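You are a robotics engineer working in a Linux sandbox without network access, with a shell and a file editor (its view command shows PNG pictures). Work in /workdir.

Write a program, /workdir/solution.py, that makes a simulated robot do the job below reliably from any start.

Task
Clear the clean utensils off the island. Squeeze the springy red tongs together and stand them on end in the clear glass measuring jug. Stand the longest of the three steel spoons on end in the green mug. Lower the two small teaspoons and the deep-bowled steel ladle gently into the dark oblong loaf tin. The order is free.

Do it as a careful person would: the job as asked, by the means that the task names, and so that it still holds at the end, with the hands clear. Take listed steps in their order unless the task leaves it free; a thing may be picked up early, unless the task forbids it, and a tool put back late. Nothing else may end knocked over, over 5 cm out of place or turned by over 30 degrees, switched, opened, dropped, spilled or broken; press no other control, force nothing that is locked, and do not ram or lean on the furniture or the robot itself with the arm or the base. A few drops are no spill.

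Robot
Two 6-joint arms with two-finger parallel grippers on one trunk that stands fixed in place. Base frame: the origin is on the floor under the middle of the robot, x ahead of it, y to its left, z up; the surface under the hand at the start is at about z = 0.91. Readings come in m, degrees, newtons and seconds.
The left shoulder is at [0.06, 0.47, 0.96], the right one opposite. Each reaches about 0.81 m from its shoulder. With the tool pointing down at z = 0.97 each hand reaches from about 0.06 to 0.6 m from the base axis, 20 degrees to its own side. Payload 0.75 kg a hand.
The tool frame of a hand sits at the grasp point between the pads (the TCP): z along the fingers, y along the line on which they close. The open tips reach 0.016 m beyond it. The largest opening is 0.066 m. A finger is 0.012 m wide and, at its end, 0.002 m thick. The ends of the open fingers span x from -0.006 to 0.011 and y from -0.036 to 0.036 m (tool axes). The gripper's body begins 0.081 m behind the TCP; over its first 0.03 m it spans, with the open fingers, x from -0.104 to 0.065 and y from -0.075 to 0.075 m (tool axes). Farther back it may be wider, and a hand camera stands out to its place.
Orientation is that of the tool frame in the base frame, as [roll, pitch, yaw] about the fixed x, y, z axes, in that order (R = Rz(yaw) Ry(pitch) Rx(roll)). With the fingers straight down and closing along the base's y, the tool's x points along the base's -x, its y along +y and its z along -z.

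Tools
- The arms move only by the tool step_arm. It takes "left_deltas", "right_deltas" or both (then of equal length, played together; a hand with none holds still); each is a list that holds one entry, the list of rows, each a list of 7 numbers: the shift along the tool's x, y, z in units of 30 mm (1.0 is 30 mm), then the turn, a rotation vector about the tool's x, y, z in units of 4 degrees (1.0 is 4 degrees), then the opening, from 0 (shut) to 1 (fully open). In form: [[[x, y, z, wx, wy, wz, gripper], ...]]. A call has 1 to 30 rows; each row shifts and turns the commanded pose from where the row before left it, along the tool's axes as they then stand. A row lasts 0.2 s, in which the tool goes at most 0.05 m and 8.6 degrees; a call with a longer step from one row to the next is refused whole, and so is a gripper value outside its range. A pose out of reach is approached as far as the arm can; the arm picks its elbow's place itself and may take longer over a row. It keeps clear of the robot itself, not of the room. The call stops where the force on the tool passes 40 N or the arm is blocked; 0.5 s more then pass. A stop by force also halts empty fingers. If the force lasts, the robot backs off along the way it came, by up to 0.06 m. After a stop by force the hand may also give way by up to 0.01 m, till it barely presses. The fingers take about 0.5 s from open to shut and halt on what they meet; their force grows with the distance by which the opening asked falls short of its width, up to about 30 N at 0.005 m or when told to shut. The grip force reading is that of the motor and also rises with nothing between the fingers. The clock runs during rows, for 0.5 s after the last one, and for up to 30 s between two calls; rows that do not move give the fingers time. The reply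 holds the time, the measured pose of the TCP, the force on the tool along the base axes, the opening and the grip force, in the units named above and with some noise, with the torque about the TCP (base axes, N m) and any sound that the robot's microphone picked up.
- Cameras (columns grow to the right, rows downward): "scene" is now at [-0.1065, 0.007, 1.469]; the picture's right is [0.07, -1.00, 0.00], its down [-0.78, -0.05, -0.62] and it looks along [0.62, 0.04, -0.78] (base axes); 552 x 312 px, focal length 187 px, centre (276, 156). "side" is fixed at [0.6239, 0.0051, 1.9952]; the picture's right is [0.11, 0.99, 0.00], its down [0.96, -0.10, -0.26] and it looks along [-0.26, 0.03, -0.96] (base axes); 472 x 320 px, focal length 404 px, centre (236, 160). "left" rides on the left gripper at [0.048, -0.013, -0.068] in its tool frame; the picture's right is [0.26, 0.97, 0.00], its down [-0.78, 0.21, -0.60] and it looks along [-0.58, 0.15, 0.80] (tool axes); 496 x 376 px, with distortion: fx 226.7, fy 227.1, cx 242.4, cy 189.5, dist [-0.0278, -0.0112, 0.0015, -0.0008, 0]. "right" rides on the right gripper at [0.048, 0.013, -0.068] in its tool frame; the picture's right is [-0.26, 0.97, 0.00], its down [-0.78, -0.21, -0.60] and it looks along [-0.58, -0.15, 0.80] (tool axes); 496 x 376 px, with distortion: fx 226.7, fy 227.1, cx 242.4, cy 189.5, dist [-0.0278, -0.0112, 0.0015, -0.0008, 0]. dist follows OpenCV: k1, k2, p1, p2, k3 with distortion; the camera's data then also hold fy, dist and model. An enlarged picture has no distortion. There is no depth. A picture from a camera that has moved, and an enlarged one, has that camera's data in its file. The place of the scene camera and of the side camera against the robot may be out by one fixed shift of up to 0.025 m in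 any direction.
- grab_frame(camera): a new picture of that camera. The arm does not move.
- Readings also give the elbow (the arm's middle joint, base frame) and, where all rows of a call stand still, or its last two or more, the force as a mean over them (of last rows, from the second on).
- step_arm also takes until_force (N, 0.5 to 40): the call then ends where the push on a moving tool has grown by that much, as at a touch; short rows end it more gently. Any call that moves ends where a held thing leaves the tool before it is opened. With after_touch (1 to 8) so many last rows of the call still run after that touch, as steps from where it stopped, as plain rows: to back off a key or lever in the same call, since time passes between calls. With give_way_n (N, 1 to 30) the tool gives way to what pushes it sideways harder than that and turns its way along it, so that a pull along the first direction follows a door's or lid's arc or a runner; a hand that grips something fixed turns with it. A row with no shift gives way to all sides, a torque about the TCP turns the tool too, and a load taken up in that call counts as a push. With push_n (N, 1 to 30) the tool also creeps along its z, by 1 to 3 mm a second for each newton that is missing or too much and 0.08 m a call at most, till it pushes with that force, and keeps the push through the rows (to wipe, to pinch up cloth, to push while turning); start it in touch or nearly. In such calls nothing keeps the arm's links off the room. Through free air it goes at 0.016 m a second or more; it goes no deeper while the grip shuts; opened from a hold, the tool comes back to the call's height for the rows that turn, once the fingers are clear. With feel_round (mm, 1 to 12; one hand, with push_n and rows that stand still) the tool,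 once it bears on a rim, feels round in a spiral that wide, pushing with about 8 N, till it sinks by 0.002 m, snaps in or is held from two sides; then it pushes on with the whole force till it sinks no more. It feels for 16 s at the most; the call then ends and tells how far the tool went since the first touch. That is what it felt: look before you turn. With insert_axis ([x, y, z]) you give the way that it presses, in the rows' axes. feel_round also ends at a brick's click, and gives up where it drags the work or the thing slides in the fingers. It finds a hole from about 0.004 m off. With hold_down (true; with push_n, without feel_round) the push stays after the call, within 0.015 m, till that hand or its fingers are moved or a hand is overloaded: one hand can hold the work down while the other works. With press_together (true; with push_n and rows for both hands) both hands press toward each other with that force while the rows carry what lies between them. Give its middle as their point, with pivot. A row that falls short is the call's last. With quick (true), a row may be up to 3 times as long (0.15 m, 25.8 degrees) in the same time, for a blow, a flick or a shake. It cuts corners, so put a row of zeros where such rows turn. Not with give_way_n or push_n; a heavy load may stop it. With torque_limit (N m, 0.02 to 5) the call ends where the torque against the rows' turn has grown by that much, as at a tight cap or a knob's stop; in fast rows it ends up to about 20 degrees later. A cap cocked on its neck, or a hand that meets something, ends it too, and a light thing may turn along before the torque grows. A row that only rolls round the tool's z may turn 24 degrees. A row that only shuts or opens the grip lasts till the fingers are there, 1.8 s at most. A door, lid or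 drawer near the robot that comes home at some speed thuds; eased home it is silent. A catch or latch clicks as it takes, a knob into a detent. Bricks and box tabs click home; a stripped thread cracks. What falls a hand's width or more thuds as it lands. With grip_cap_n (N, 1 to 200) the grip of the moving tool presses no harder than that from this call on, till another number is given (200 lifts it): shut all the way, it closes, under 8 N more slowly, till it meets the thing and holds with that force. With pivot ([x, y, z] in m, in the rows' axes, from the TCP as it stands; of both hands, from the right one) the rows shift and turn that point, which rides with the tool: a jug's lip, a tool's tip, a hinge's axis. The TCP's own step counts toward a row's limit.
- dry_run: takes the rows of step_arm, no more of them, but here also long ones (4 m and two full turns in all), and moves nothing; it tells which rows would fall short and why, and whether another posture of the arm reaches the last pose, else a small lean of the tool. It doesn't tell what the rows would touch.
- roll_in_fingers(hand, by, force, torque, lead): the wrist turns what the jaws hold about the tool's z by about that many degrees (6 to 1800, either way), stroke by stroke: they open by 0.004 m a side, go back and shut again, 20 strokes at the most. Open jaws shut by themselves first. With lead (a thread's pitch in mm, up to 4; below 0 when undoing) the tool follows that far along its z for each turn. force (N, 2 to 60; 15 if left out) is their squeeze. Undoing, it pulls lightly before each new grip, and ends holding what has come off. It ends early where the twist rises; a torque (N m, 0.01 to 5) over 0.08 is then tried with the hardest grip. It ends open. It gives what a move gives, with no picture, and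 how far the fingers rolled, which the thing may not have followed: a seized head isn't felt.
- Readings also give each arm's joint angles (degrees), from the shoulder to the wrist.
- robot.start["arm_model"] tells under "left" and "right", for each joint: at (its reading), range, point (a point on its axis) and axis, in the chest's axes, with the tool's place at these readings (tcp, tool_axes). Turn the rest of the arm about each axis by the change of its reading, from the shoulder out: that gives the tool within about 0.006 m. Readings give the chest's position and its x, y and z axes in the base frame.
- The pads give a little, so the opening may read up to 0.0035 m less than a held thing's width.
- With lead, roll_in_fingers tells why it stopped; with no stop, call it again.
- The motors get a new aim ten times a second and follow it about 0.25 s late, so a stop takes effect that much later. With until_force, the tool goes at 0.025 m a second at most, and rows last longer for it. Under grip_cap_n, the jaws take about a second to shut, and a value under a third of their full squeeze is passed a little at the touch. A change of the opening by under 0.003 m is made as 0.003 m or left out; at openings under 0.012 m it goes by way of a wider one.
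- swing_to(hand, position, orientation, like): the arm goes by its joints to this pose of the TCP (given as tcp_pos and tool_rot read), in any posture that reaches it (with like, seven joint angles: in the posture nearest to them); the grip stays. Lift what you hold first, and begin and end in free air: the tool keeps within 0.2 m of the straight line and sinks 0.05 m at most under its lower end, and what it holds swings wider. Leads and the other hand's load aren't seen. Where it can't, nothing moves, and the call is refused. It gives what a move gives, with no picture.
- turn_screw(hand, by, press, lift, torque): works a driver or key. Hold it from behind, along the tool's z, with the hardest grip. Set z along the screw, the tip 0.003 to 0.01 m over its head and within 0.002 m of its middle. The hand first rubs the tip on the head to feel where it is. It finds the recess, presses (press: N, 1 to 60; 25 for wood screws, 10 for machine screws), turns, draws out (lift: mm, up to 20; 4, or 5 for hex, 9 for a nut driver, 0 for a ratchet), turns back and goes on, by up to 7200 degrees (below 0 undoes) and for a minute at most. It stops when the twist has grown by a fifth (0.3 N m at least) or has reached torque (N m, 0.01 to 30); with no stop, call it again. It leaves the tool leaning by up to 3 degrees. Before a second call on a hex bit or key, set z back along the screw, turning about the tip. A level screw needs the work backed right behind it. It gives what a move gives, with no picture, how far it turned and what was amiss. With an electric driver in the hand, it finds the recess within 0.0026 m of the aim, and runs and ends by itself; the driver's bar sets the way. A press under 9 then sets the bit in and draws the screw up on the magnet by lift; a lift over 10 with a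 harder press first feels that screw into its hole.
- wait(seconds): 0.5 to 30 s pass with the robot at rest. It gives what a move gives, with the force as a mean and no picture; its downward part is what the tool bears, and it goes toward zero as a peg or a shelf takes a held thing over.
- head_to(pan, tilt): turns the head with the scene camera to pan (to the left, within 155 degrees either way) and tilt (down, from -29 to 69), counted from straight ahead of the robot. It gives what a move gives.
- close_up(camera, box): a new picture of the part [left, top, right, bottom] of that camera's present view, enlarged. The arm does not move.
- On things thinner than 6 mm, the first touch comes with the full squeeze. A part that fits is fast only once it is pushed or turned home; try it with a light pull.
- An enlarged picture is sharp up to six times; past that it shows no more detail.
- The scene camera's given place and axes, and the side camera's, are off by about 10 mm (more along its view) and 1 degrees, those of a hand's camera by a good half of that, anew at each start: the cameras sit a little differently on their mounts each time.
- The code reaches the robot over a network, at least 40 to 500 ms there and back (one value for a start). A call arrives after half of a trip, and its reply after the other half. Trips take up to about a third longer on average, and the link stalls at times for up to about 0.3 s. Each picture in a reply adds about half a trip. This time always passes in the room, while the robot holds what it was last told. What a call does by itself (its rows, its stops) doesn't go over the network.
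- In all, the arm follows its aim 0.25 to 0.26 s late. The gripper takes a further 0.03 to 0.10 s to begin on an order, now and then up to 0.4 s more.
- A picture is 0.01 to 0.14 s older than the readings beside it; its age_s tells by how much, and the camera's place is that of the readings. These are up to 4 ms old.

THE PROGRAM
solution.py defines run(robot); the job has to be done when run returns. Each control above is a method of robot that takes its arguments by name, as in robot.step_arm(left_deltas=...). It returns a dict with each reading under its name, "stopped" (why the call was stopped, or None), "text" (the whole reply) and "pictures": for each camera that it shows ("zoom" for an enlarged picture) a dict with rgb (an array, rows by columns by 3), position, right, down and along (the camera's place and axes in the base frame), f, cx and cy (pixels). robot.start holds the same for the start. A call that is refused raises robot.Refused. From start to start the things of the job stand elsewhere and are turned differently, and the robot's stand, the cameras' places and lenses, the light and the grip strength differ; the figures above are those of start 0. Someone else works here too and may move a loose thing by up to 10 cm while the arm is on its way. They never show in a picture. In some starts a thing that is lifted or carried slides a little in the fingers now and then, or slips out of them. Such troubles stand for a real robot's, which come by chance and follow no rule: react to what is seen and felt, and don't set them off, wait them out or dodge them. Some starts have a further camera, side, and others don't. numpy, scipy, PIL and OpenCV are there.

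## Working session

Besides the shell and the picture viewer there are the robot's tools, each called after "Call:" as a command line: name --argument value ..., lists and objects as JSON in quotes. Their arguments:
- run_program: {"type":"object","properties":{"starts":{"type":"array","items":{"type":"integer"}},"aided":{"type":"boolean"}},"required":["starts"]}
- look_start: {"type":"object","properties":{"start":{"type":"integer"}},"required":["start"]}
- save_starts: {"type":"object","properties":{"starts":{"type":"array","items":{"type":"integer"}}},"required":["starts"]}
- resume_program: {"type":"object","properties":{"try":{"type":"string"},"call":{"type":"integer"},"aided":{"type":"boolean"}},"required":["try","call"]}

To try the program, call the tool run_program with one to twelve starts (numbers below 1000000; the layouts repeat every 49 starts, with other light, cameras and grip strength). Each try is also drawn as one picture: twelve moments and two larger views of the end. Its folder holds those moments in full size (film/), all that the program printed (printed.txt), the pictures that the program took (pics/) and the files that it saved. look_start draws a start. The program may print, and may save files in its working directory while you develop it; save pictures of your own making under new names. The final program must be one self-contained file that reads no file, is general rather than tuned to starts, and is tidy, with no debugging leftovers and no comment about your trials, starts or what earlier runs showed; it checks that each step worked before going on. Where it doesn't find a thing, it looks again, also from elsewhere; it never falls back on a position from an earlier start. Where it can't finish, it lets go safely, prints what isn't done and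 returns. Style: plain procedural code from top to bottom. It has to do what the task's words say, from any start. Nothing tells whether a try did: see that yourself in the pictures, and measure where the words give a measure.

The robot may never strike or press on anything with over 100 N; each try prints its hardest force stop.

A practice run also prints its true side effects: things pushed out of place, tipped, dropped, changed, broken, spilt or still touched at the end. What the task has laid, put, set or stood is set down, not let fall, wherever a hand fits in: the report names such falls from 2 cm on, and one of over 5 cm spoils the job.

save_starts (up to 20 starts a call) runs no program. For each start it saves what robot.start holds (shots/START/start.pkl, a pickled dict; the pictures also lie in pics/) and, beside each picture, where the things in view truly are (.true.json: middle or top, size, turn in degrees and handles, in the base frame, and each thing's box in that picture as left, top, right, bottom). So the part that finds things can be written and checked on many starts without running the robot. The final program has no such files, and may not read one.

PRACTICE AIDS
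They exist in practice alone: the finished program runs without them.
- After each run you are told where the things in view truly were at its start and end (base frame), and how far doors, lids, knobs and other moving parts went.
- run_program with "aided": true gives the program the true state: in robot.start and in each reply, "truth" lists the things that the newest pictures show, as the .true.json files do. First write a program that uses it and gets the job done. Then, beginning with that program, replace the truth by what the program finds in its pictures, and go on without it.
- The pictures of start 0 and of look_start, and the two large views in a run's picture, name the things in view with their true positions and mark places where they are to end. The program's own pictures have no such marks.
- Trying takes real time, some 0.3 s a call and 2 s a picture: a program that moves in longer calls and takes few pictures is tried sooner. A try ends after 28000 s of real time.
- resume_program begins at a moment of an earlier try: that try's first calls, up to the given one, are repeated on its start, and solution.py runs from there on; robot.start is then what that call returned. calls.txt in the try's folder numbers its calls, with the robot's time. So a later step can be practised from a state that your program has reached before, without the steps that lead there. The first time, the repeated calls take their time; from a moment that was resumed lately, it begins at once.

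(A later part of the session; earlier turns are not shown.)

```bash
cd /workdir && cat dev/c84.py; cat dev/build.sh; cat dev/v1.py; cat dev/sm.sh; ls dev; ls runs | tail -20; cat dev/wrap.py 2>/dev/null
```

```text
exec(open('dev/v1.py').read())
np.set_printoptions(precision=3)
L=load('runs/016_start84'); C=[l for l in L if l[0]!='keep']; X=inv(map_to_truth(L))
M=[l[2] for l in L if l[0]=='keep' and l[1]=='map'][0]; A={l[2]['arm'].name:l[2]['arm'] for l in L if l[0]=='keep' and l[1]=='arm'}
true=new_thing('teaspoon',X@pose(0.598,0.267,TABLE,yaw=radians(-142))); print(place_of(true.pose))
def view(n):
    nm,kw,r=C[n-1]; p=list(r['pictures'].values())[0]
    if kw['camera']=='scene': return make_view(p,M['head'])
    a=A[kw['camera']]; q=[c[2] for c in C[:n] if 'left_tcp_pos' in c[2]][-1]; a.joints=joints_of(a.name,q); a.width=q[a.name+'_width']
    return without_fingers(make_view(p,hand_camera(a)),a)
ims=[]
for n,v in [(109,view(109)),('new',only_new(view(109),view(7))),(110,view(110)),(111,view(111)),(230,view(230)),(231,view(231))]:
    raw=fit_lying(v,true,0.006); f=identify(v,raw,False); m=model_of(raw)
    pos=match(v,m[m[:,7]>0],raw.pose,1,0)[0]; neg=match(v,m[m[:,7]<0],raw.pose,1,0)[0]
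    print(n,'raw %.2f (+%.2f %.2f) id %.2f'%(raw.score,pos,neg,f.score),raw.roll,place_of(raw.pose-true.pose))
    if n in(109,'new'): print('   cands',[(round(float(c.score),2),place_of(c.pose)[:2],round(degrees(np.arctan2(c.pose[1,0],c.pose[0,0])))) for c in candidates(without_things(v,[t for t in M['things'] if t.kind!='teaspoon']),'teaspoon',4,False)])
    im=draw(v,[raw]) if n!='new' else cv2.cvtColor(v.cues[BUSY],cv2.COLOR_GRAY2BGR); ims.append(im)
sheet(ims,2,sc=1.3)
#!/bin/bash
cd /workdir
if [ "$1" = final ]; then cat src/p[1-9].py | grep -v '#DEV' > solution.py; else cat src/p[1-9].py dev/wrap.py > solution.py; fi
python -m py_compile solution.py && wc -l solution.py; rm -rf __pycache__
import sys,glob,pickle,time
exec(''.join(open(f).read() for f in sorted(glob.glob('src/p[1-9].py'))))
def note(*a): print('   ',*a)
def keep(*a,**k): pass
np.set_printoptions(precision=1,suppress=True,linewidth=200)
NAMES={'loaf tin':'tin','mug':'mug','tongs':'tongs','measuring jug':'jug','sauce ladle':'ladle','spoon':'spoon','teaspoon':'teaspoon'}
def truths(lists):
    T={}
    for L in lists:
        for t in L:
            k=NAMES.get(t['name'])
            if k in ROUND:
                if 'top' in t: T[k]=new_thing(k,pose(*t['top'][:2],TABLE,yaw=radians(t['yaw'])))
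            elif k and 'centre' in t:
                P=pose(*t['centre'][:2],TABLE,yaw=radians(t['yaw']))
                if k=='tongs': P=P@pose(-0.0075,-0.0145)
                T[k+str(np.round(t['centre'][:2],2))]=new_thing(k,P)
    return list(T.values())
def draw(view,things,col=(0,255,255),im=None):
    if im is None: im=view.rgb[:,:,::-1].copy()
    for t in things:
        for u in pixels_of(view,outline(view,t)):
            if abs(u).max()<3000: cv2.circle(im,(int(u[0]),int(u[1])),1,col,-1)
    return im
def sheet(ims,n,f='dev/m.png',sc=1):
    H=max(i.shape[0] for i in ims);W=max(i.shape[1] for i in ims)
    ims=[cv2.copyMakeBorder(i,0,H-i.shape[0],0,W-i.shape[1],0) for i in ims]
    while len(ims)%n: ims.append(ims[0]*0)
    cv2.imwrite(f,cv2.resize(np.vstack([np.hstack(ims[i:i+n]) for i in range(0,len(ims),n)]),None,fx=sc,fy=sc,interpolation=cv2.INTER_AREA if sc<1 else cv2.INTER_CUBIC))
def joints_of(h,r): return radians(np.delete(r[h+'_joint angles'],2))*JOINT_SIGNS[h]+JOINT_ZEROS
def read_pose(h,r): return pose(*r[h+'_tcp_pos'],*radians(r[h+'_tool_rot']))
def revive(v):
    v.cues=cue_maps(v.rgb); v.widened={}; return v
def load(d):
    L=pickle.load(open(d+'/log.pkl','rb'))
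    for l in L:
        if l[0]=='keep':
            for t in l[2].get('things',[])+[l[2].get('vessel',SimpleNamespace())]: t.roll=getattr(t,'roll',0)
    return L
def map_to_truth(L):
    M=[l[2]['things'] for l in L if l[0]=='keep' and l[1]=='map'][0]; T=truths([l[2].get('truth',[]) for l in L[:12] if l[0]!='keep'])
    P=[(place_of(t.pose),min([place_of(u.pose) for u in T if u.kind==t.kind],key=lambda p:norm(p-place_of(t.pose)))) for t in M if any(u.kind==t.kind for u in T)]
    A,B=np.array(P).transpose(1,0,2); a,b=A-A.mean(0),B-B.mean(0)
    th=np.arctan2((a[:,0]*b[:,1]-a[:,1]*b[:,0]).sum(),(a[:,:2]*b[:,:2]).sum())
    return pose(*B.mean(0))@pose(yaw=th)@pose(*-A.mean(0))
#!/bin/bash
for d in "$@"; do echo "== $d"; grep -E 'TROUBLE|STOP|shift|Error|find.*(left|right)' $d/notes.txt | cut -c1-170; awk '$2=="inside"{printf "%s %s; ",$3,$4} $2=="set"{printf "left %s w%s; ",$4,$NF} END{print ""}' $d/notes.txt; done
ab.py
au.py
build.sh
c60.py
c60b.py
c66.py
c67.py
c75.py
c84.py
cam006.pkl
cand.py
cand2.py
cand3.py
cand4.py
cand5.py
candF.pkl
cand_0.pkl
cand_1.pkl
db.py
ds.py
ed.py
exp2.py
exp3.py
fake.py
fv.py
geo.pkl
geo.py
geo2.py
gs.py
hm.py
hv.py
iv.py
jd.py
je.py
jf.py
jg.py
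jh.py
jm.py
jug.pkl
kin.py
lad.py
lag.py
lk.py
lk2.py
lo.py
lv.py
lv2.py
lw.py
m.png
m1.png
mo.py
mont.py
mv.py
pc.py
pl.py
reg.pkl
reg0.png
reg1.png
reg13.png
reg16.png
reg2.png
reg20.png
reg25.png
reg2_0.pkl
reg2_1.pkl
reg33.png
reg41.png
reg43.png
reg6.png
reg7.png
roll.py
sg.py
sl.py
sl2.py
sm.sh
t1.py
t2.py
t3.py
t4.py
t5.py
t6.py
t7.py
t8.py
t9.py
tab.py
tab2.py
tg.py
tr.py
truecam.py
tt.py
v1.py
v10.py
v2.py
v3.py
v4.py
v5.py
v6.py
v7.py
v8.py
v9.py
vis0.py
wrap.py
013_start66
013_start73
014_start50
014_start52
014_start62
014_start68
014_start76
014_start78
015_start71
015_start72
015_start74
015_start75
015_start77
015_start79
016_start75
016_start80
016_start81
016_start83
016_start84
016_start85


import pickle, copy, traceback, time
LOG = []; NOTES = []
def note(*a):
    NOTES.append("%d " % len([l for l in LOG if l[0] != 'keep']) + " ".join(str(x).replace("np.float64", "").replace("np.float32", "") for x in a))
def slim(x):
    if isinstance(x, SimpleNamespace): return SimpleNamespace(**{k: slim(v) for k, v in vars(x).items() if k not in ("cues", "widened")})
    if isinstance(x, list): return [slim(v) for v in x]
    return copy.deepcopy(x)
def keep(tag, **kw):
    LOG.append(("keep", tag, {k: slim(v) for k, v in kw.items()}))
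class Proxy:
    def __init__(s, r): s.r = r; s.start = r.start; s.Refused = r.Refused; LOG.append(("start", {}, r.start))
    def __getattr__(s, n):
        def f(**kw):
            o = getattr(s.r, n)(**kw); LOG.append((n, kw, o))
            if o.get("stopped") and "as much as was asked" not in o["stopped"]: note("STOP", o["stopped"])
            return o
        return f
real_run = run
def run(robot):
    np.set_printoptions(suppress=True, precision=4, linewidth=200)
    try: real_run(Proxy(robot))
    except Exception: print(traceback.format_exc()[-200:]); note(traceback.format_exc())
    finally:
        note("cpu", time.process_time())
        open("notes.txt", "w").write("\n".join(NOTES) + "\n"); pickle.dump(LOG, open("log.pkl", "wb"))
```

```bash
cd /workdir && export OMP_NUM_THREADS=1; grep -n -A40 'plan ladle' runs/016_start83/notes.txt | cut -c1-170 | head -70; cat dev/tr.py; cat dev/tt.py; cat dev/au.py
```

```text
104:121 plan ladle 0.3 0.0 ('right', 0, (-0.012), array([0., 0., 0.]))
105-121 way None [0 0] 0 0.0
106-126 sidestep [0. 0. 0.] 0.0 0.0 0.035 0.035
107-126 way None [0 0] 0 0.0
108-128 look 0.01 ladle 0.62 0 [ 0.0009 -0.0061  0.    ]
109-130 look 0.004 ladle 0.79 0 [0.0011 0.0036 0.    ]
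110-131 down [0.0004 0.0003 0.0012]
111-132 down [ 0.0008 -0.0005  0.0011]
112-133 lower 0.0057 0.0067 6.3 0.038
113-134 lower 0.0057 0.0056 6.6 0.038
114-135 lower 0.0033 0.001 15.5 0.0374
115-136 relieved 0.0023 13.1
116-136 touch 0.0016 [ 0.0008 -0.0001  0.0008]
117-137 shut 0.0124 [ 0.0005 -0.0007  0.0007]
118-137 sidestep [0. 0. 0.] 0.0 0.0 0.035 0.035
119-140 held ladle 0 0.013 1.03 0.12 [  4.  -0.   3. -47.   1.]
120-140 placing 45.3 [ 0.     0.001  0.041 -0.238  0.007]
121-140 way ladle [0.12 0.05] 0 0.0
122-143 held ladle 0 0.0128 0.89 0.83 [-7.  0.  0. -0.  3.]
123-143 there tin 0.73 0.67 0.0008
124-144 in [0.0015 0.0012 0.0005] -0.6 0.0128
125-145 in [-0.0019  0.0004  0.0003] 4.9 0.0128
126-147 STOP stopped in row 4 (right hand): the held thing left the tool; the commanded pose is now the measured one
127-148 TROUBLE the ladle doesn't go down into the tin
128-149 way None [0 0] 0 0.0
129-150 way None [0 0] 0 0.0
130-153 there tin 0.8 1.0 0.0023
131-153 there mug 0.87 1.0 0.0033
132-153 there tongs 0.91 0.68 0.0012
133-153 there jug 0.65 1.0 0.0015
134-153 there spoon 0.67 1.0 0.0019
135-156 find ladle None [(0.54), (0.54), (0.38), (0.36)] [(0.4), (0.29), (0.36)] (array([ 0.721, -0.299,  0.91 ]), 0)
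136-156 plan spoon 1.3 0.2 ('left', 0, (-0.028), array([-4., -1.,  1.]))
137-156 way None [0 0] 0 0.0
138-161 sidestep [0. 0. 0.] 0.0 0.0 0.035 0.035
139-161 way None [0 0] 0 0.0
140-163 look 0.01 spoon 0.72 0 [0.002  0.0008 0.    ]
141-165 look 0.004 spoon 0.76 0 [ 0.0035 -0.0016  0.    ]
142-166 down [ 0.      0.0015 -0.0026]
143-167 down [-0.0005 -0.0012 -0.0013]
144-168 lower 0.0057 0.0058 6.0 0.0336
--
235:277 plan ladle 7.0 5.6 ('left', 1, (-0.049), array([-3., 11.,  0.]))
236-277 way None [0 0] 0 0.0
237-282 sidestep [0. 0. 0.] 0.0 0.0 0.0161 0.0161
238-282 way None [0.   0.05] 0 0.0
239-284 look 0.01 ladle 0.59 -1.45 [0.0449 0.0126 0.    ]
240-284 TROUBLE the ladle is not where it was
241-284 way None [0.025 0.025] 0 0.0
242-285 way None [0 0] 0 0.0
243-288 there tin 0.83 1.0 0.0021
244-291 find ladle None [(0.54), (0.54), (0.38), (0.36)] [(0.4), (0.3), (0.23)] (array([ 0.72 , -0.299,  0.91 ]), 0)
245-291 way None [0 0] 0 0.0
246-293 find ladle left [] [] None
247-293 way None [0 0] 0 0.0
248-294 way None [0 0] 0 0.0
249-297 find ladle right [(0.32)] [(0.44)] (array([0.597, 0.266, 0.91 ]), 0)
250-297 way None [0 0] 0 0.0
251-300 find ladle right [(0.42), (0.35), (0.34), (0.32)] [(0.44)] (array([ 0.694, -0.346,  0.91 ]), 0.7)
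252-300 way None [0 0] 0 0.0
253-301 way None [0 0] 0 0.0
254-304 find ladle left [(0.3)] [(0.29)] (array([0.732, 0.362, 0.91 ]), 0)
255-304 way None [0 0] 0 0.0
256-305 way None [0 0] 0 0.0
257-310 find ladle right [(0.44), (0.42), (0.39)] [(0.36), (0.39), (0.5)] (array([0.561, 0.162, 0.91 ]), -1.45)
258-310 way None [0 0] 0 0.0
259:311 plan ladle 5.6 4.6 ('left', 1, (-0.05), array([-5., 11., -0.]))
260-311 way None [0 0] 0 0.0
261-316 sidestep [0. 0. 0.] 0.0 0.0 0.0175 0.0175
262-316 way None [0.   0.05] 0 0.0
# trace of calls: python dev/tr.py rundir first last
import pickle,sys,numpy as np
from scipy.spatial.transform import Rotation as R
np.set_printoptions(precision=1,suppress=True,linewidth=220)
L=[l for l in pickle.load(open(sys.argv[1]+'/log.pkl','rb')) if l[0]!='keep']
prev=None
for i,(n,kw,r) in enumerate(L):
    if int(sys.argv[2])<=i+1<=int(sys.argv[3]):
        if n=='step_arm':
            h='left' if 'left_deltas' in kw else 'right'; rows=np.array(kw[h+'_deltas'][0])
            Rm=R.from_euler('xyz',prev[h+'_tool_rot'],degrees=True).as_matrix()
            print(i+1,h[0],'n%2d'%len(rows),'cmd',Rm@rows[:,:3].sum(0)*30,'got',(np.array(r[h+'_tcp_pos'])-prev[h+'_tcp_pos'])*1000,'z%.4f'%r[h+'_tcp_pos'][2],'F',np.array(r[h+'_wrist_force']),'w%.4f'%r[h+'_width'],'g',r[h+'_grip_force'],'t%.1f'%(r['time_s']-prev['time_s']),{k:v for k,v in kw.items() if 'deltas' not in k} or '',(r['stopped'] or '')[:int(sys.argv[4]) if len(sys.argv)>4 else 60])
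        else: print(i+1,n,kw)
    if 'left_tcp_pos' in r: prev=r
# truth changes through a run
import pickle,sys,numpy as np
L=[l for l in pickle.load(open(sys.argv[1]+'/log.pkl','rb')) if l[0]!='keep']
known=[]
for i,(n,kw,r) in enumerate(L):
    for t in r.get('truth',[]):
        if t['name'] in ('teaspoon','spoon','tongs','sauce ladle','loaf tin','mug','measuring jug'):
            c=np.array(t.get('centre',t.get('top'))); key=t['name']+('' if 'centre' in t else ' top')
            if not any(k==key and np.linalg.norm(c-p)<0.002 for k,p in known):
                known.append((key,c))
                if i: print(i+1,n,key,c,t.get('yaw'),t.get('size'))
# audit: nudges of vessels and bystanders, falls at release
import pickle,sys,numpy as np
for d in sys.argv[1:]:
    try: L=[l for l in pickle.load(open(d+'/log.pkl','rb')) if l[0]!='keep']
    except Exception: continue
    notes=[x.split(' ',2) for x in open(d+'/notes.txt').read().split('\n') if x[:1].isdigit()]
    def ctx(i):
        k=[n[2].split()[0] for n in notes if int(n[0])<=i and n[1]=='plan']; s=[n[1] for n in notes if int(n[0])<i and n[1] in('look','down','touch','shut','held','in','set','inside','way','plan')]
        return (k[-1] if k else '')+':'+(s[-1] if s else '')
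    known={};out=[];zs={}
    for i,(n,kw,r) in enumerate(L):
        for t in r.get('truth',[]):
            nm=t['name']
            if nm in('teaspoon','spoon','tongs','sauce ladle'):
                if 'centre' in t: zs.setdefault(nm,[]).append((i+1,np.array(t['centre'])))
                continue
            if nm in('mug','measuring jug') and 'top' not in t: continue
            c=np.array(t.get('centre',t.get('top'))); 
            P=known.setdefault(nm,[]); 
            if nm=='ramekin' or not P:
                if all(np.linalg.norm(c-p)>0.04 for p in P): P.append(c); continue
            j=int(np.argmin([np.linalg.norm(c-p) for p in P])); e=np.linalg.norm(c-P[j])
            if e>0.0035: out.append('%s %.0fmm@%d(%s)'%(nm,e*1000,i+1,ctx(i+1))); P[j]=c
    falls=[]
    for n in notes:
        if n[1]=='set':
            i=int(n[0]); k=ctx(i).split(':')[0]; nm={'ladle':'sauce ladle'}.get(k,k)
            b=[(j,c) for j,c in zs.get(nm,[]) if j==i]; a=[(j,c) for j,c in zs.get(nm,[]) if i<j<=i+3]
            if b and a:
                r=L[i-1][2]; h='left' if 'left_deltas' in L[i-1][1] else 'right'
                c=min((c for j,c in b),key=lambda c:np.linalg.norm(c-r[h+'_tcp_pos'])); j=a[-1][0]
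                c2=min((x for jj,x in a if jj==j),key=lambda x:np.linalg.norm((x-c)[:2])); falls.append('%s %.0f'%(k[:3],(c[2]-c2[2])*1000))
    print(d[5:],'| falls',' '.join(falls),'|','; '.join(out))
```

```bash
cd /workdir && export OMP_NUM_THREADS=1; grep -h -E 'placing' runs/01[2-6]*/notes.txt | awk '{print $3, NF}' | sort -n | awk '{printf "%s(%s) ",$1,$2}'; echo; grep -h -E 'held ladle' runs/01[2-6]*/notes.txt | cut -c1-120 | awk '{print $NF, $(NF-1), $(NF-2), $0}' | sort | head -80
```

```text
0.3(8) 0.3(8) 0.3(8) 0.3(8) 0.3(8) 0.3(8) 0.3(8) 0.3(8) 0.3(8) 0.3(8) 0.3(8) 0.3(8) 0.3(8) 0.3(8) 0.3(8) 0.4(8) 0.4(8) 0.4(8) 0.4(8) 0.4(8) 0.4(8) 0.4(8) 0.4(8) 0.4(8) 0.4(8) 0.6(9) 0.8(8) 0.9(6) 0.9(6) 0.9(7) 0.9(8) 1.0(6) 1.0(6) 1.0(6) 1.0(7) 1.0(7) 1.0(7) 1.0(7) 1.0(8) 1.0(8) 1.1(6) 1.1(6) 1.1(6) 1.1(7) 1.1(7) 1.2(6) 1.2(6) 1.3(6) 1.3(8) 1.3(9) 1.4(8) 1.4(9) 1.4(9) 1.4(9) 1.5(7) 1.5(8) 1.5(8) 1.5(8) 1.5(8) 1.6(6) 1.6(7) 1.6(8) 1.6(8) 1.6(9) 1.6(9) 1.7(6) 1.7(9) 1.8(6) 1.8(6) 1.8(6) 1.8(8) 1.8(9) 1.9(6) 1.9(6) 1.9(8) 1.9(8) 1.9(8) 1.9(8) 1.9(9) 1.9(9) 1.9(9) 2.0(6) 2.0(8) 2.0(9) 2.1(6) 2.1(6) 2.1(8) 2.1(9) 2.1(9) 2.1(9) 2.2(6) 2.2(8) 2.2(8) 2.2(9) 2.2(9) 2.3(9) 2.3(9) 2.3(9) 2.3(9) 2.4(6) 2.4(8) 2.4(8) 2.4(9) 2.5(6) 2.5(7) 2.5(9) 2.6(8) 2.6(9) 2.7(6) 2.8(9) 2.9(6) 3.0(8) 3.1(6) 3.1(6) 3.1(7) 3.1(8) 3.1(8) 3.1(9) 3.3(6) 3.3(8) 3.4(9) 3.8(9) 3.9(6) 4.1(6) 4.2(6) 4.3(6) 4.3(6) 4.4(9) 4.6(8) 4.7(9) 5.4(6) 5.4(7) 5.5(6) 5.6(6) 5.6(6) 5.7(7) 6.7(6) 7.3(6) 7.5(8) 7.7(9) 8.1(6) 8.1(8) 9.0(7) 9.1(6) 9.1(7) 10.4(8) 10.6(9) 11.0(10) 17.6(9) 45.3(9) 91.1(7) 96.5(7) 
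-0.] -1. -0. 141 held ladle 0 0.0122 1.04 0.99 [ 0.  3. -0. -1. -0.]
-0.] -1. 3. 157 held ladle 0 0.0129 1.02 0.96 [ 1.  1.  3. -1. -0.]
-0.] 1. 0. 142 held ladle 0 0.0122 0.99 0.95 [ 1.  0.  0.  1. -0.]
-0.] 1. 0. 144 held ladle 0 0.0115 0.95 0.85 [-0.  2.  0.  1. -0.]
-0.] 1. 2. 149 held ladle 0 0.0128 0.92 0.83 [ 0.  2.  2.  1. -0.]
-0.] 2. -0. 165 held ladle 0 0.013 1.12 1.06 [-0.  1. -0.  2. -0.]
-0.] 2. 1. 188 held ladle 0 0.0124 1.05 0.97 [-1.  1.  1.  2. -0.]
-2.] -1. 4. 145 held ladle 0 0.0118 0.96 0.7 [-7.  2.  4. -1. -2.]
-2.] 2. 0. 142 held ladle 0 0.0122 1.01 0.95 [ 1. -2.  0.  2. -2.]
0.] -0. -1. 154 held ladle 0 0.0124 1.27 1.2 [-3.  0. -1. -0.  0.]
0.] -0. 0. 143 held ladle 0 0.0129 0.9 0.84 [-1.  3.  0. -0.  0.]
0.] -0. 1. 140 held ladle 0 0.0128 1.05 0.96 [ 3. -1.  1. -0.  0.]
0.] -0. 2. 142 held ladle 0 0.0126 0.96 0.85 [-3.  0.  2. -0.  0.]
0.] -0. 2. 153 held ladle 0 0.0127 0.97 0.8 [ 4.  5.  2. -0.  0.]
0.] -1. -1. 139 held ladle 0 0.0126 1.15 1.1 [-1.  0. -1. -1.  0.]
0.] -1. -1. 142 held ladle 0 0.0126 1.04 0.98 [-1.  2. -1. -1.  0.]
0.] -1. 1. 130 held ladle 0 0.0125 1.18 1.13 [ 2. -1.  1. -1.  0.]
0.] -1. 1. 141 held ladle 0 0.0117 1.02 0.94 [ 1.  3.  1. -1.  0.]
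0.] -1. 1. 141 held ladle 0 0.0122 1.0 0.93 [-2.  0.  1. -1.  0.]
0.] -1. 1. 158 held ladle 0 0.0124 1.17 1.14 [-0. -0.  1. -1.  0.]
0.] -2. -1. 155 held ladle 0 0.0124 1.14 0.86 [-9. -1. -1. -2.  0.]
0.] -4. -1. 138 held ladle 0 0.0122 1.2 1.1 [ 6. -2. -1. -4.  0.]
0.] 0. 1. 139 held ladle 0 0.0129 1.03 0.97 [ 4. -0.  1.  0.  0.]
0.] 1. -0. 152 held ladle 0 0.0128 1.0 0.91 [-1.  2. -0.  1.  0.]
0.] 1. -1. 136 held ladle 0 0.0122 1.19 1.0 [-11.   0.  -1.   1.   0.]
0.] 1. 0. 133 held ladle 0 0.0125 1.05 0.99 [-2.  1.  0.  1.  0.]
0.] 1. 1. 136 held ladle 0 0.0129 0.87 0.77 [-4. -0.  1.  1.  0.]
0.] 1. 1. 142 held ladle 0 0.0131 1.04 1.01 [-1. -0.  1.  1.  0.]
0.] 1. 1. 157 held ladle 0 0.0124 1.11 1.06 [1. 1. 1. 1. 0.]
0.] 1. 1. 182 held ladle 0 0.0124 1.09 0.98 [-4.  1.  1.  1.  0.]
0.] 1. 3. 149 held ladle 0 0.0122 1.03 0.93 [-1.  1.  3.  1.  0.]
0.] 2. 0. 137 held ladle 0 0.0128 1.04 0.99 [4. 0. 0. 2. 0.]
0.] 2. 0. 140 held ladle 0 0.0129 1.07 1.0 [0. 1. 0. 2. 0.]
1.] -0. -0. 139 held ladle 0 0.0122 1.09 0.99 [ 0. -1. -0. -0.  1.]
1.] -1. -0. 139 held ladle 0 0.0122 0.92 0.87 [-1.  2. -0. -1.  1.]
1.] -3. 1. 146 held ladle 0 0.0122 1.24 1.1 [ 0. -0.  1. -3.  1.]
1.] -47. 3. 140 held ladle 0 0.013 1.03 0.12 [  4.  -0.   3. -47.   1.]
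1.] 2. -0. 147 held ladle 0 0.0125 1.05 0.95 [ 2. -2. -0.  2.  1.]
1.] 2. -1. 140 held ladle 0 0.0128 1.0 0.88 [ 2.  4. -1.  2.  1.]
1.] 2. 1. 139 held ladle 0 0.0126 0.94 0.82 [ 4. -1.  1.  2.  1.]
1.] 2. 3. 166 held ladle 0 0.0125 1.03 0.88 [-1.  4.  3.  2.  1.]
1.] 3. 1. 137 held ladle 0 0.0128 1.14 1.07 [-0.  0.  1.  3.  1.]
2.] 1. -0. 163 held ladle 0 0.0125 1.02 0.96 [ 1. -2. -0.  1.  2.]
2.] 1. 2. 150 held ladle 0 0.0125 1.05 0.89 [-2.  2.  2.  1.  2.]
2.] 2. 0. 185 held ladle 0 0.0124 1.08 1.02 [-1. -2.  0.  2.  2.]
2.] 2. 1. 139 held ladle 0 0.0131 1.06 0.98 [-0.  1.  1.  2.  2.]
3.] -0. 0. 138 held ladle 0 0.0122 1.01 0.77 [-7. -2.  0. -0.  3.]
3.] -0. 0. 143 held ladle 0 0.0128 0.89 0.83 [-7.  0.  0. -0.  3.]
3.] -0. 2. 162 held ladle 0 0.013 1.12 0.91 [ 3.  0.  2. -0.  3.]
3.] -1. 0. 150 held ladle 0 0.0127 0.8 0.74 [-4. -3.  0. -1.  3.]
3.] 0. -0. 154 held ladle 0 0.0129 1.1 0.92 [ 5. -0. -0.  0.  3.]
3.] 1. -1. 142 held ladle 0 0.0118 1.27 1.0 [ 3. -2. -1.  1.  3.]
3.] 2. 1. 138 held ladle 0 0.0126 0.97 0.88 [3. 0. 1. 2. 3.]
4.] 0. 1. 139 held ladle 0 0.0122 1.03 0.91 [1. 2. 1. 0. 4.]
4.] 0. 1. 141 held ladle 0 0.0115 1.11 1.0 [-4. -2.  1.  0.  4.]
5.] -2. -2. 179 held ladle 0 0.0124 1.31 1.09 [ 3. -1. -2. -2.  5.]
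```

```bash
cd /workdir && export OMP_NUM_THREADS=1; python dev/tr.py runs/016_start83 136 150 120; python dev/tt.py runs/016_start83 | grep ladle; tail -20 runs/016_start83/printed.txt; grep -l 'left the tool' runs/0*/notes.txt | tail -30; grep -h -B3 'left the tool' runs/01[0-6]*/notes.txt | cut -c1-140
```

```text
136 r n 1 cmd [0.  0.  1.3] got [-0.1  0.   0. ] z0.9253 F [11.7  4.2 13.1] w0.0376 g 0.0 t0.8 {'grip_cap_n': 200} 
137 r n 1 cmd [0. 0. 0.] got [0.3 0.  0.1] z0.9254 F [12.5  5.2 13.8] w0.0124 g 28.1 t1.0 {'grip_cap_n': 200} 
138 r n 8 cmd [  6.2  -0.1 114.9] got [  0.1  -0.2 108.7] z1.0341 F [-20.5  -7.4  -9.2] w0.0130 g 27.7 t2.4 {'grip_cap_n': 200} 
139 close_up {'camera': 'scene', 'box': [281, 79, 444, 170]}
140 close_up {'camera': 'left', 'box': [206, 149, 309, 227]}
141 r n30 cmd [-86.4 -40.5   3.6] got [-218.9  189.7  -17.3] z1.0168 F [11.3 10.4  0.2] w0.0128 g 28.0 t8.8 {'grip_cap_n': 200} 
142 close_up {'camera': 'scene', 'box': [198, 117, 397, 229]}
143 close_up {'camera': 'left', 'box': [145, 91, 290, 201]}
144 r n 5 cmd [ 2.2  9.3 -8.6] got [-1.7  7.3  0.4] z1.0172 F [-6.2 -8.  -0.6] w0.0128 g 28.6 t2.6 {'grip_cap_n': 200} 
145 r n 7 cmd [ -5.9  -3.7 -55.4] got [ -4.3  -0.6 -49.5] z0.9677 F [2.1 0.3 4.9] w0.0128 g 28.0 t2.0 {'grip_cap_n': 200} 
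146 r n 5 cmd [  4.   -2.2 -28.5] got [  3.9   0.7 -17.1] z0.9506 F [ 0.8 -4.5 20. ] w0.0128 g 28.1 t1.6 {'grip_cap_n': 200} 
147 r n 4 cmd [-0.1 -0.  -5.5] got [0.9 2.  1.9] z0.9525 F [0.2 2.4 1.7] w0.0000 g 8.6 t1.5 {'grip_cap_n': 7} stopped in row 4 (right hand): the held thing left the tool; the commanded pose is now the measured one
148 r n 7 cmd [-0.8 -2.5 83. ] got [-2.5 -4.1 70.1] z1.0226 F [ 0.4  1.6 -8.6] w0.0000 g 8.7 t2.1 {'grip_cap_n': 200} 
149 r n 1 cmd [0. 0. 0.] got [-0.5  0.6  1. ] z1.0236 F [-2.6 -0.1 -0.9] w0.0140 g 0.1 t1.8 {'grip_cap_n': 200} 
150 r n21 cmd [ -62.2 -268.5  231.6] got [  32.2 -360.5  201.6] z1.2252 F [ 1.7  1.5 -8. ] w0.0660 g 0.3 t5.1 {'grip_cap_n': 200} 
138 step_arm sauce ladle [ 0.501 -0.318  1.029] -115.0 [0.201, 0.056, 0.059]
141 step_arm sauce ladle [ 0.299 -0.088  1.035] 89.0 [0.201, 0.056, 0.059]
144 step_arm sauce ladle [ 0.295 -0.08   1.036] 93.0 [0.201, 0.056, 0.059]
145 step_arm sauce ladle [ 0.292 -0.08   0.986] 92.0 [0.201, 0.056, 0.059]
146 step_arm sauce ladle [ 0.296 -0.08   0.969] 91.0 [0.201, 0.056, 0.059]
147 step_arm sauce ladle [ 0.318 -0.084  0.94 ] 87.0 [0.201, 0.056, 0.059]
Setback: the ladle doesn't go down into the tin.
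Setback: the ladle is not where it was.
Setback: the ladle is not where it was.
Not done: the ladle has not been put in the tin.
runs/009_start16/notes.txt
runs/010_start20/notes.txt
runs/010_start43/notes.txt
runs/011_start54/notes.txt
runs/011_start67/notes.txt
runs/012_start53/notes.txt
runs/012_start67/notes.txt
runs/015_start75/notes.txt
runs/015_start79/notes.txt
runs/016_start83/notes.txt
runs/016_start84/notes.txt
148 lower 0.0057 0.0047 6.2 0.0124
149 lower 0.0057 0.0045 7.0 0.0122
150 lower 0.0057 0.0055 17.4 0.0114
151 STOP stopped in row 1 (right hand): the held thing left the tool; the commanded pose is now the measured one
151 TROUBLE the right arm was stopped in row 1 (right hand): the held thing left the tool; the commanded pose is now the measured one
152 STOP stopped in row 5 (right hand): the held thing left the tool; the commanded pose is now the measured one
152 TROUBLE the right arm was stopped in row 5 (right hand): the held thing left the tool; the commanded pose is now the measured one
--
62 relieved 0.0019 12.8
62 touch 0.0021 [0.0019 0.0033 0.0011]
63 shut 0.0053 [-0.0006 -0.003  -0.0004]
64 STOP stopped in row 7 (left hand): the held thing left the tool; the commanded pose is now the measured one
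64 TROUBLE the left arm was stopped in row 7 (left hand): the held thing left the tool; the commanded pose is now the measured one
--
122 relieved 0.0026 10.6
122 touch 0.0019 [-0.001  -0.0007  0.001 ]
123 shut 0.0052 [ 0.001   0.0059 -0.0001]
124 STOP stopped in row 7 (left hand): the held thing left the tool; the commanded pose is now the measured one
124 TROUBLE the left arm was stopped in row 7 (left hand): the held thing left the tool; the commanded pose is now the measured one
--
100 relieved 0.0036 10.9
100 touch 0.0036 [-0.0035 -0.0023  0.0026]
101 shut 0.0056 [ 0.0017  0.0025 -0.0007]
102 STOP stopped in row 6 (left hand): the held thing left the tool; the commanded pose is now the measured one
102 TROUBLE the left arm was stopped in row 6 (left hand): the held thing left the tool; the commanded pose is now the measured one
--
206 in [-0.0005  0.0005  0.0033] -9.8 0.0011
207 in [-0.0024 -0.0001  0.0055] 12.3 0.0011
208 in [-0.0029 -0.0028  0.0293] 24.8 0.0011
209 STOP stopped in row 3 (left hand): the held thing left the tool; the commanded pose is now the measured one
--
118 touch 0.0015 [0.0004 0.     0.0003]
119 shut 0.005 [-0.0007 -0.0003  0.0005]
119 sidestep [0. 0. 0.] 0.0051 0.0051 0.0089 0.0089
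120 STOP stopped in row 6 (left hand): the held thing left the tool; the commanded pose is now the measured one
120 TROUBLE the left arm was stopped in row 6 (left hand): the held thing left the tool; the commanded pose is now the measured one
--
101 touch 0.002 [-0.0019 -0.0007  0.0013]
102 shut 0.0053 [-0.0001  0.0005 -0.001 ]
102 sidestep [0. 0. 0.] 0.0 0.0 0.0186 0.0186
103 STOP stopped in row 7 (left hand): the held thing left the tool; the commanded pose is now the measured one
103 TROUBLE the left arm was stopped in row 7 (left hand): the held thing left the tool; the commanded pose is now the measured one
--
185 in [-0.0044  0.0019 -0.0029] -2.1 0.0124
186 lower 0.0057 0.0026 5.2 0.0129
187 lower 0.0057 0.0049 8.0 0.0124
188 STOP stopped in row 4 (right hand): the held thing left the tool; the commanded pose is now the measured one
--
163 touch 0.0063 [ 0.0014 -0.0011  0.005 ]
164 shut 0.007 [ 0.0003 -0.0005 -0.0003]
164 sidestep [0. 0. 0.] 0.0 0.0 0.035 0.035
165 STOP stopped in row 8 (left hand): the held thing left the tool; the commanded pose is now the measured one
165 TROUBLE the left arm was stopped in row 8 (left hand): the held thing left the tool; the commanded pose is now the measured one
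--
121 in [-0.0006 -0.0004 -0.0001] 3.9 0.0043
122 in [ 0.0011 -0.0003  0.    ] 7.3 0.0043
123 in [-0.0023  0.0009 -0.0005] 7.3 0.0043
124 STOP stopped in row 3 (right hand): the held thing left the tool; the commanded pose is now the measured one
--
143 there tin 0.73 0.67 0.0008
144 in [0.0015 0.0012 0.0005] -0.6 0.0128
145 in [-0.0019  0.0004  0.0003] 4.9 0.0128
147 STOP stopped in row 4 (right hand): the held thing left the tool; the commanded pose is now the measured one
--
102 touch -0.0002 [ 0.0022  0.0009 -0.0013]
103 shut 0.0055 [-0.0003  0.0015 -0.002 ]
103 sidestep [0. 0. 0.] 0.0 0.0 0.0135 0.0135
104 STOP stopped in row 8 (left hand): the held thing left the tool; the commanded pose is now the measured one
104 TROUBLE the left arm was stopped in row 8 (left hand): the held thing left the tool; the commanded pose is now the measured one
```

```bash
cd /workdir && export OMP_NUM_THREADS=1; grep -h -A1 -E '^[0-9]+ look' runs/01[1-6]*/notes.txt | awk '$2=="look"{ if(l) print l, "ok"; l=$3" "$4" "$5" "$7$8$9$10; next} {if(l){print l, ($2=="TROUBLE"?"MOVED":"ok")}; l=""}' > /tmp/looks.txt; grep MOVED /tmp/looks.txt | sort -k3 -n; echo; grep ok /tmp/looks.txt | sort -k3 -n | head -25; wc -l /tmp/looks.txt; python dev/c84.py
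```

```text
0.004 teaspoon 0.0 [0.0047-0.02080. MOVED
0.004 teaspoon 0.0 [0.018-0.03290. MOVED
0.004 teaspoon 0.02 [0.0187-0.01510. MOVED
0.004 teaspoon 0.03 [-0.0064-0.02780.] MOVED
0.004 teaspoon 0.07 [-0.003-0.01730.] MOVED
0.004 teaspoon 0.09 [-0.0095-0.02650.] MOVED
0.004 spoon 0.1 [0.01690.00380.] MOVED
0.004 teaspoon 0.29 [-0.0954-0.01570.] MOVED
0.004 teaspoon 0.3 [0.0236-0.0270. MOVED
0.004 spoon 0.36 [0.0170.01460.] MOVED
0.004 teaspoon 0.4 [-0.0201-0.00120.] MOVED
0.01 ladle 0.5 [0.03340.04250.] MOVED
0.01 ladle 0.59 [0.04490.01260.] MOVED
0.004 teaspoon 0.68 [-0.0094-0.00480.] MOVED

0.01 teaspoon 0.47 [-0.0007-0.00250.] ok
0.004 teaspoon 0.49 [0.00080.00940.] ok
0.01 teaspoon 0.5 [-0.001-0.00510.] ok
0.004 tongs 0.51 [-0.00130.00240.] ok
0.004 ladle 0.52 [-0.00030.00020.] ok
0.01 tongs 0.52 [0.00120.00970.] ok
0.004 teaspoon 0.53 [0.00250.00280.] ok
0.01 ladle 0.53 [0.0012-0.00160. ok
0.01 ladle 0.54 [0.0091-0.00110. ok
0.01 ladle 0.55 [-0.00320.00320.] ok
0.004 ladle 0.56 [0.00240.00590.] ok
0.01 ladle 0.56 [-0.00390.00040.] ok
0.004 teaspoon 0.57 [0.00170.00120.] ok
0.004 tongs 0.57 [0.00130.00230.] ok
0.01 ladle 0.57 [-0.00510.00090.] ok
0.01 ladle 0.57 [0.00140.00130.] ok
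0.01 ladle 0.57 [0.0036-0.00360. ok
0.01 teaspoon 0.57 [-0.0002-0.00130.] ok
0.004 teaspoon 0.58 [0.00050.00060.] ok
0.004 tongs 0.59 [0.00140.00360.] ok
0.01 ladle 0.59 [0.0033-0.00050. ok
0.01 tongs 0.59 [-0.00510.00940.] ok
0.004 ladle 0.6 [-0.0034-0.00670.] ok
0.004 tongs 0.6 [0.0018-0.00360. ok
0.01 ladle 0.6 [0.00360.00030.] ok
382 /tmp/looks.txt
[0.596 0.266 0.91 ]
109 raw 0.28 (+0.52 -0.24) id 0.16 0 [-0.017  0.001  0.   ]
   cands [(0.2, array([0.799, 0.559]), -106), (0.28, array([0.646, 0.324]), -123), (0.25, array([0.794, 0.262]), 100), (0.16, array([0.797, 0.522]), -112)]
new raw 0.43 (+0.48 -0.06) id 0.43 0 [-0.     0.002  0.   ]
   cands [(0.44, array([0.596, 0.268]), -140), (0.29, array([0.526, 0.206]), 42), (0.43, array([0.596, 0.268]), -140), (0.12, array([0.597, 0.274]), 49)]
110 raw 0.33 (+0.52 -0.19) id 0.22 0 [-0.004  0.003  0.   ]
111 raw 0.33 (+0.63 -0.30) id 0.32 0 [0.001 0.002 0.   ]
230 raw 0.45 (+0.59 -0.16) id 0.33 0 [-0.007  0.002  0.   ]
231 raw 0.41 (+0.58 -0.16) id 0.41 0 [-0.008  0.002  0.   ]
```

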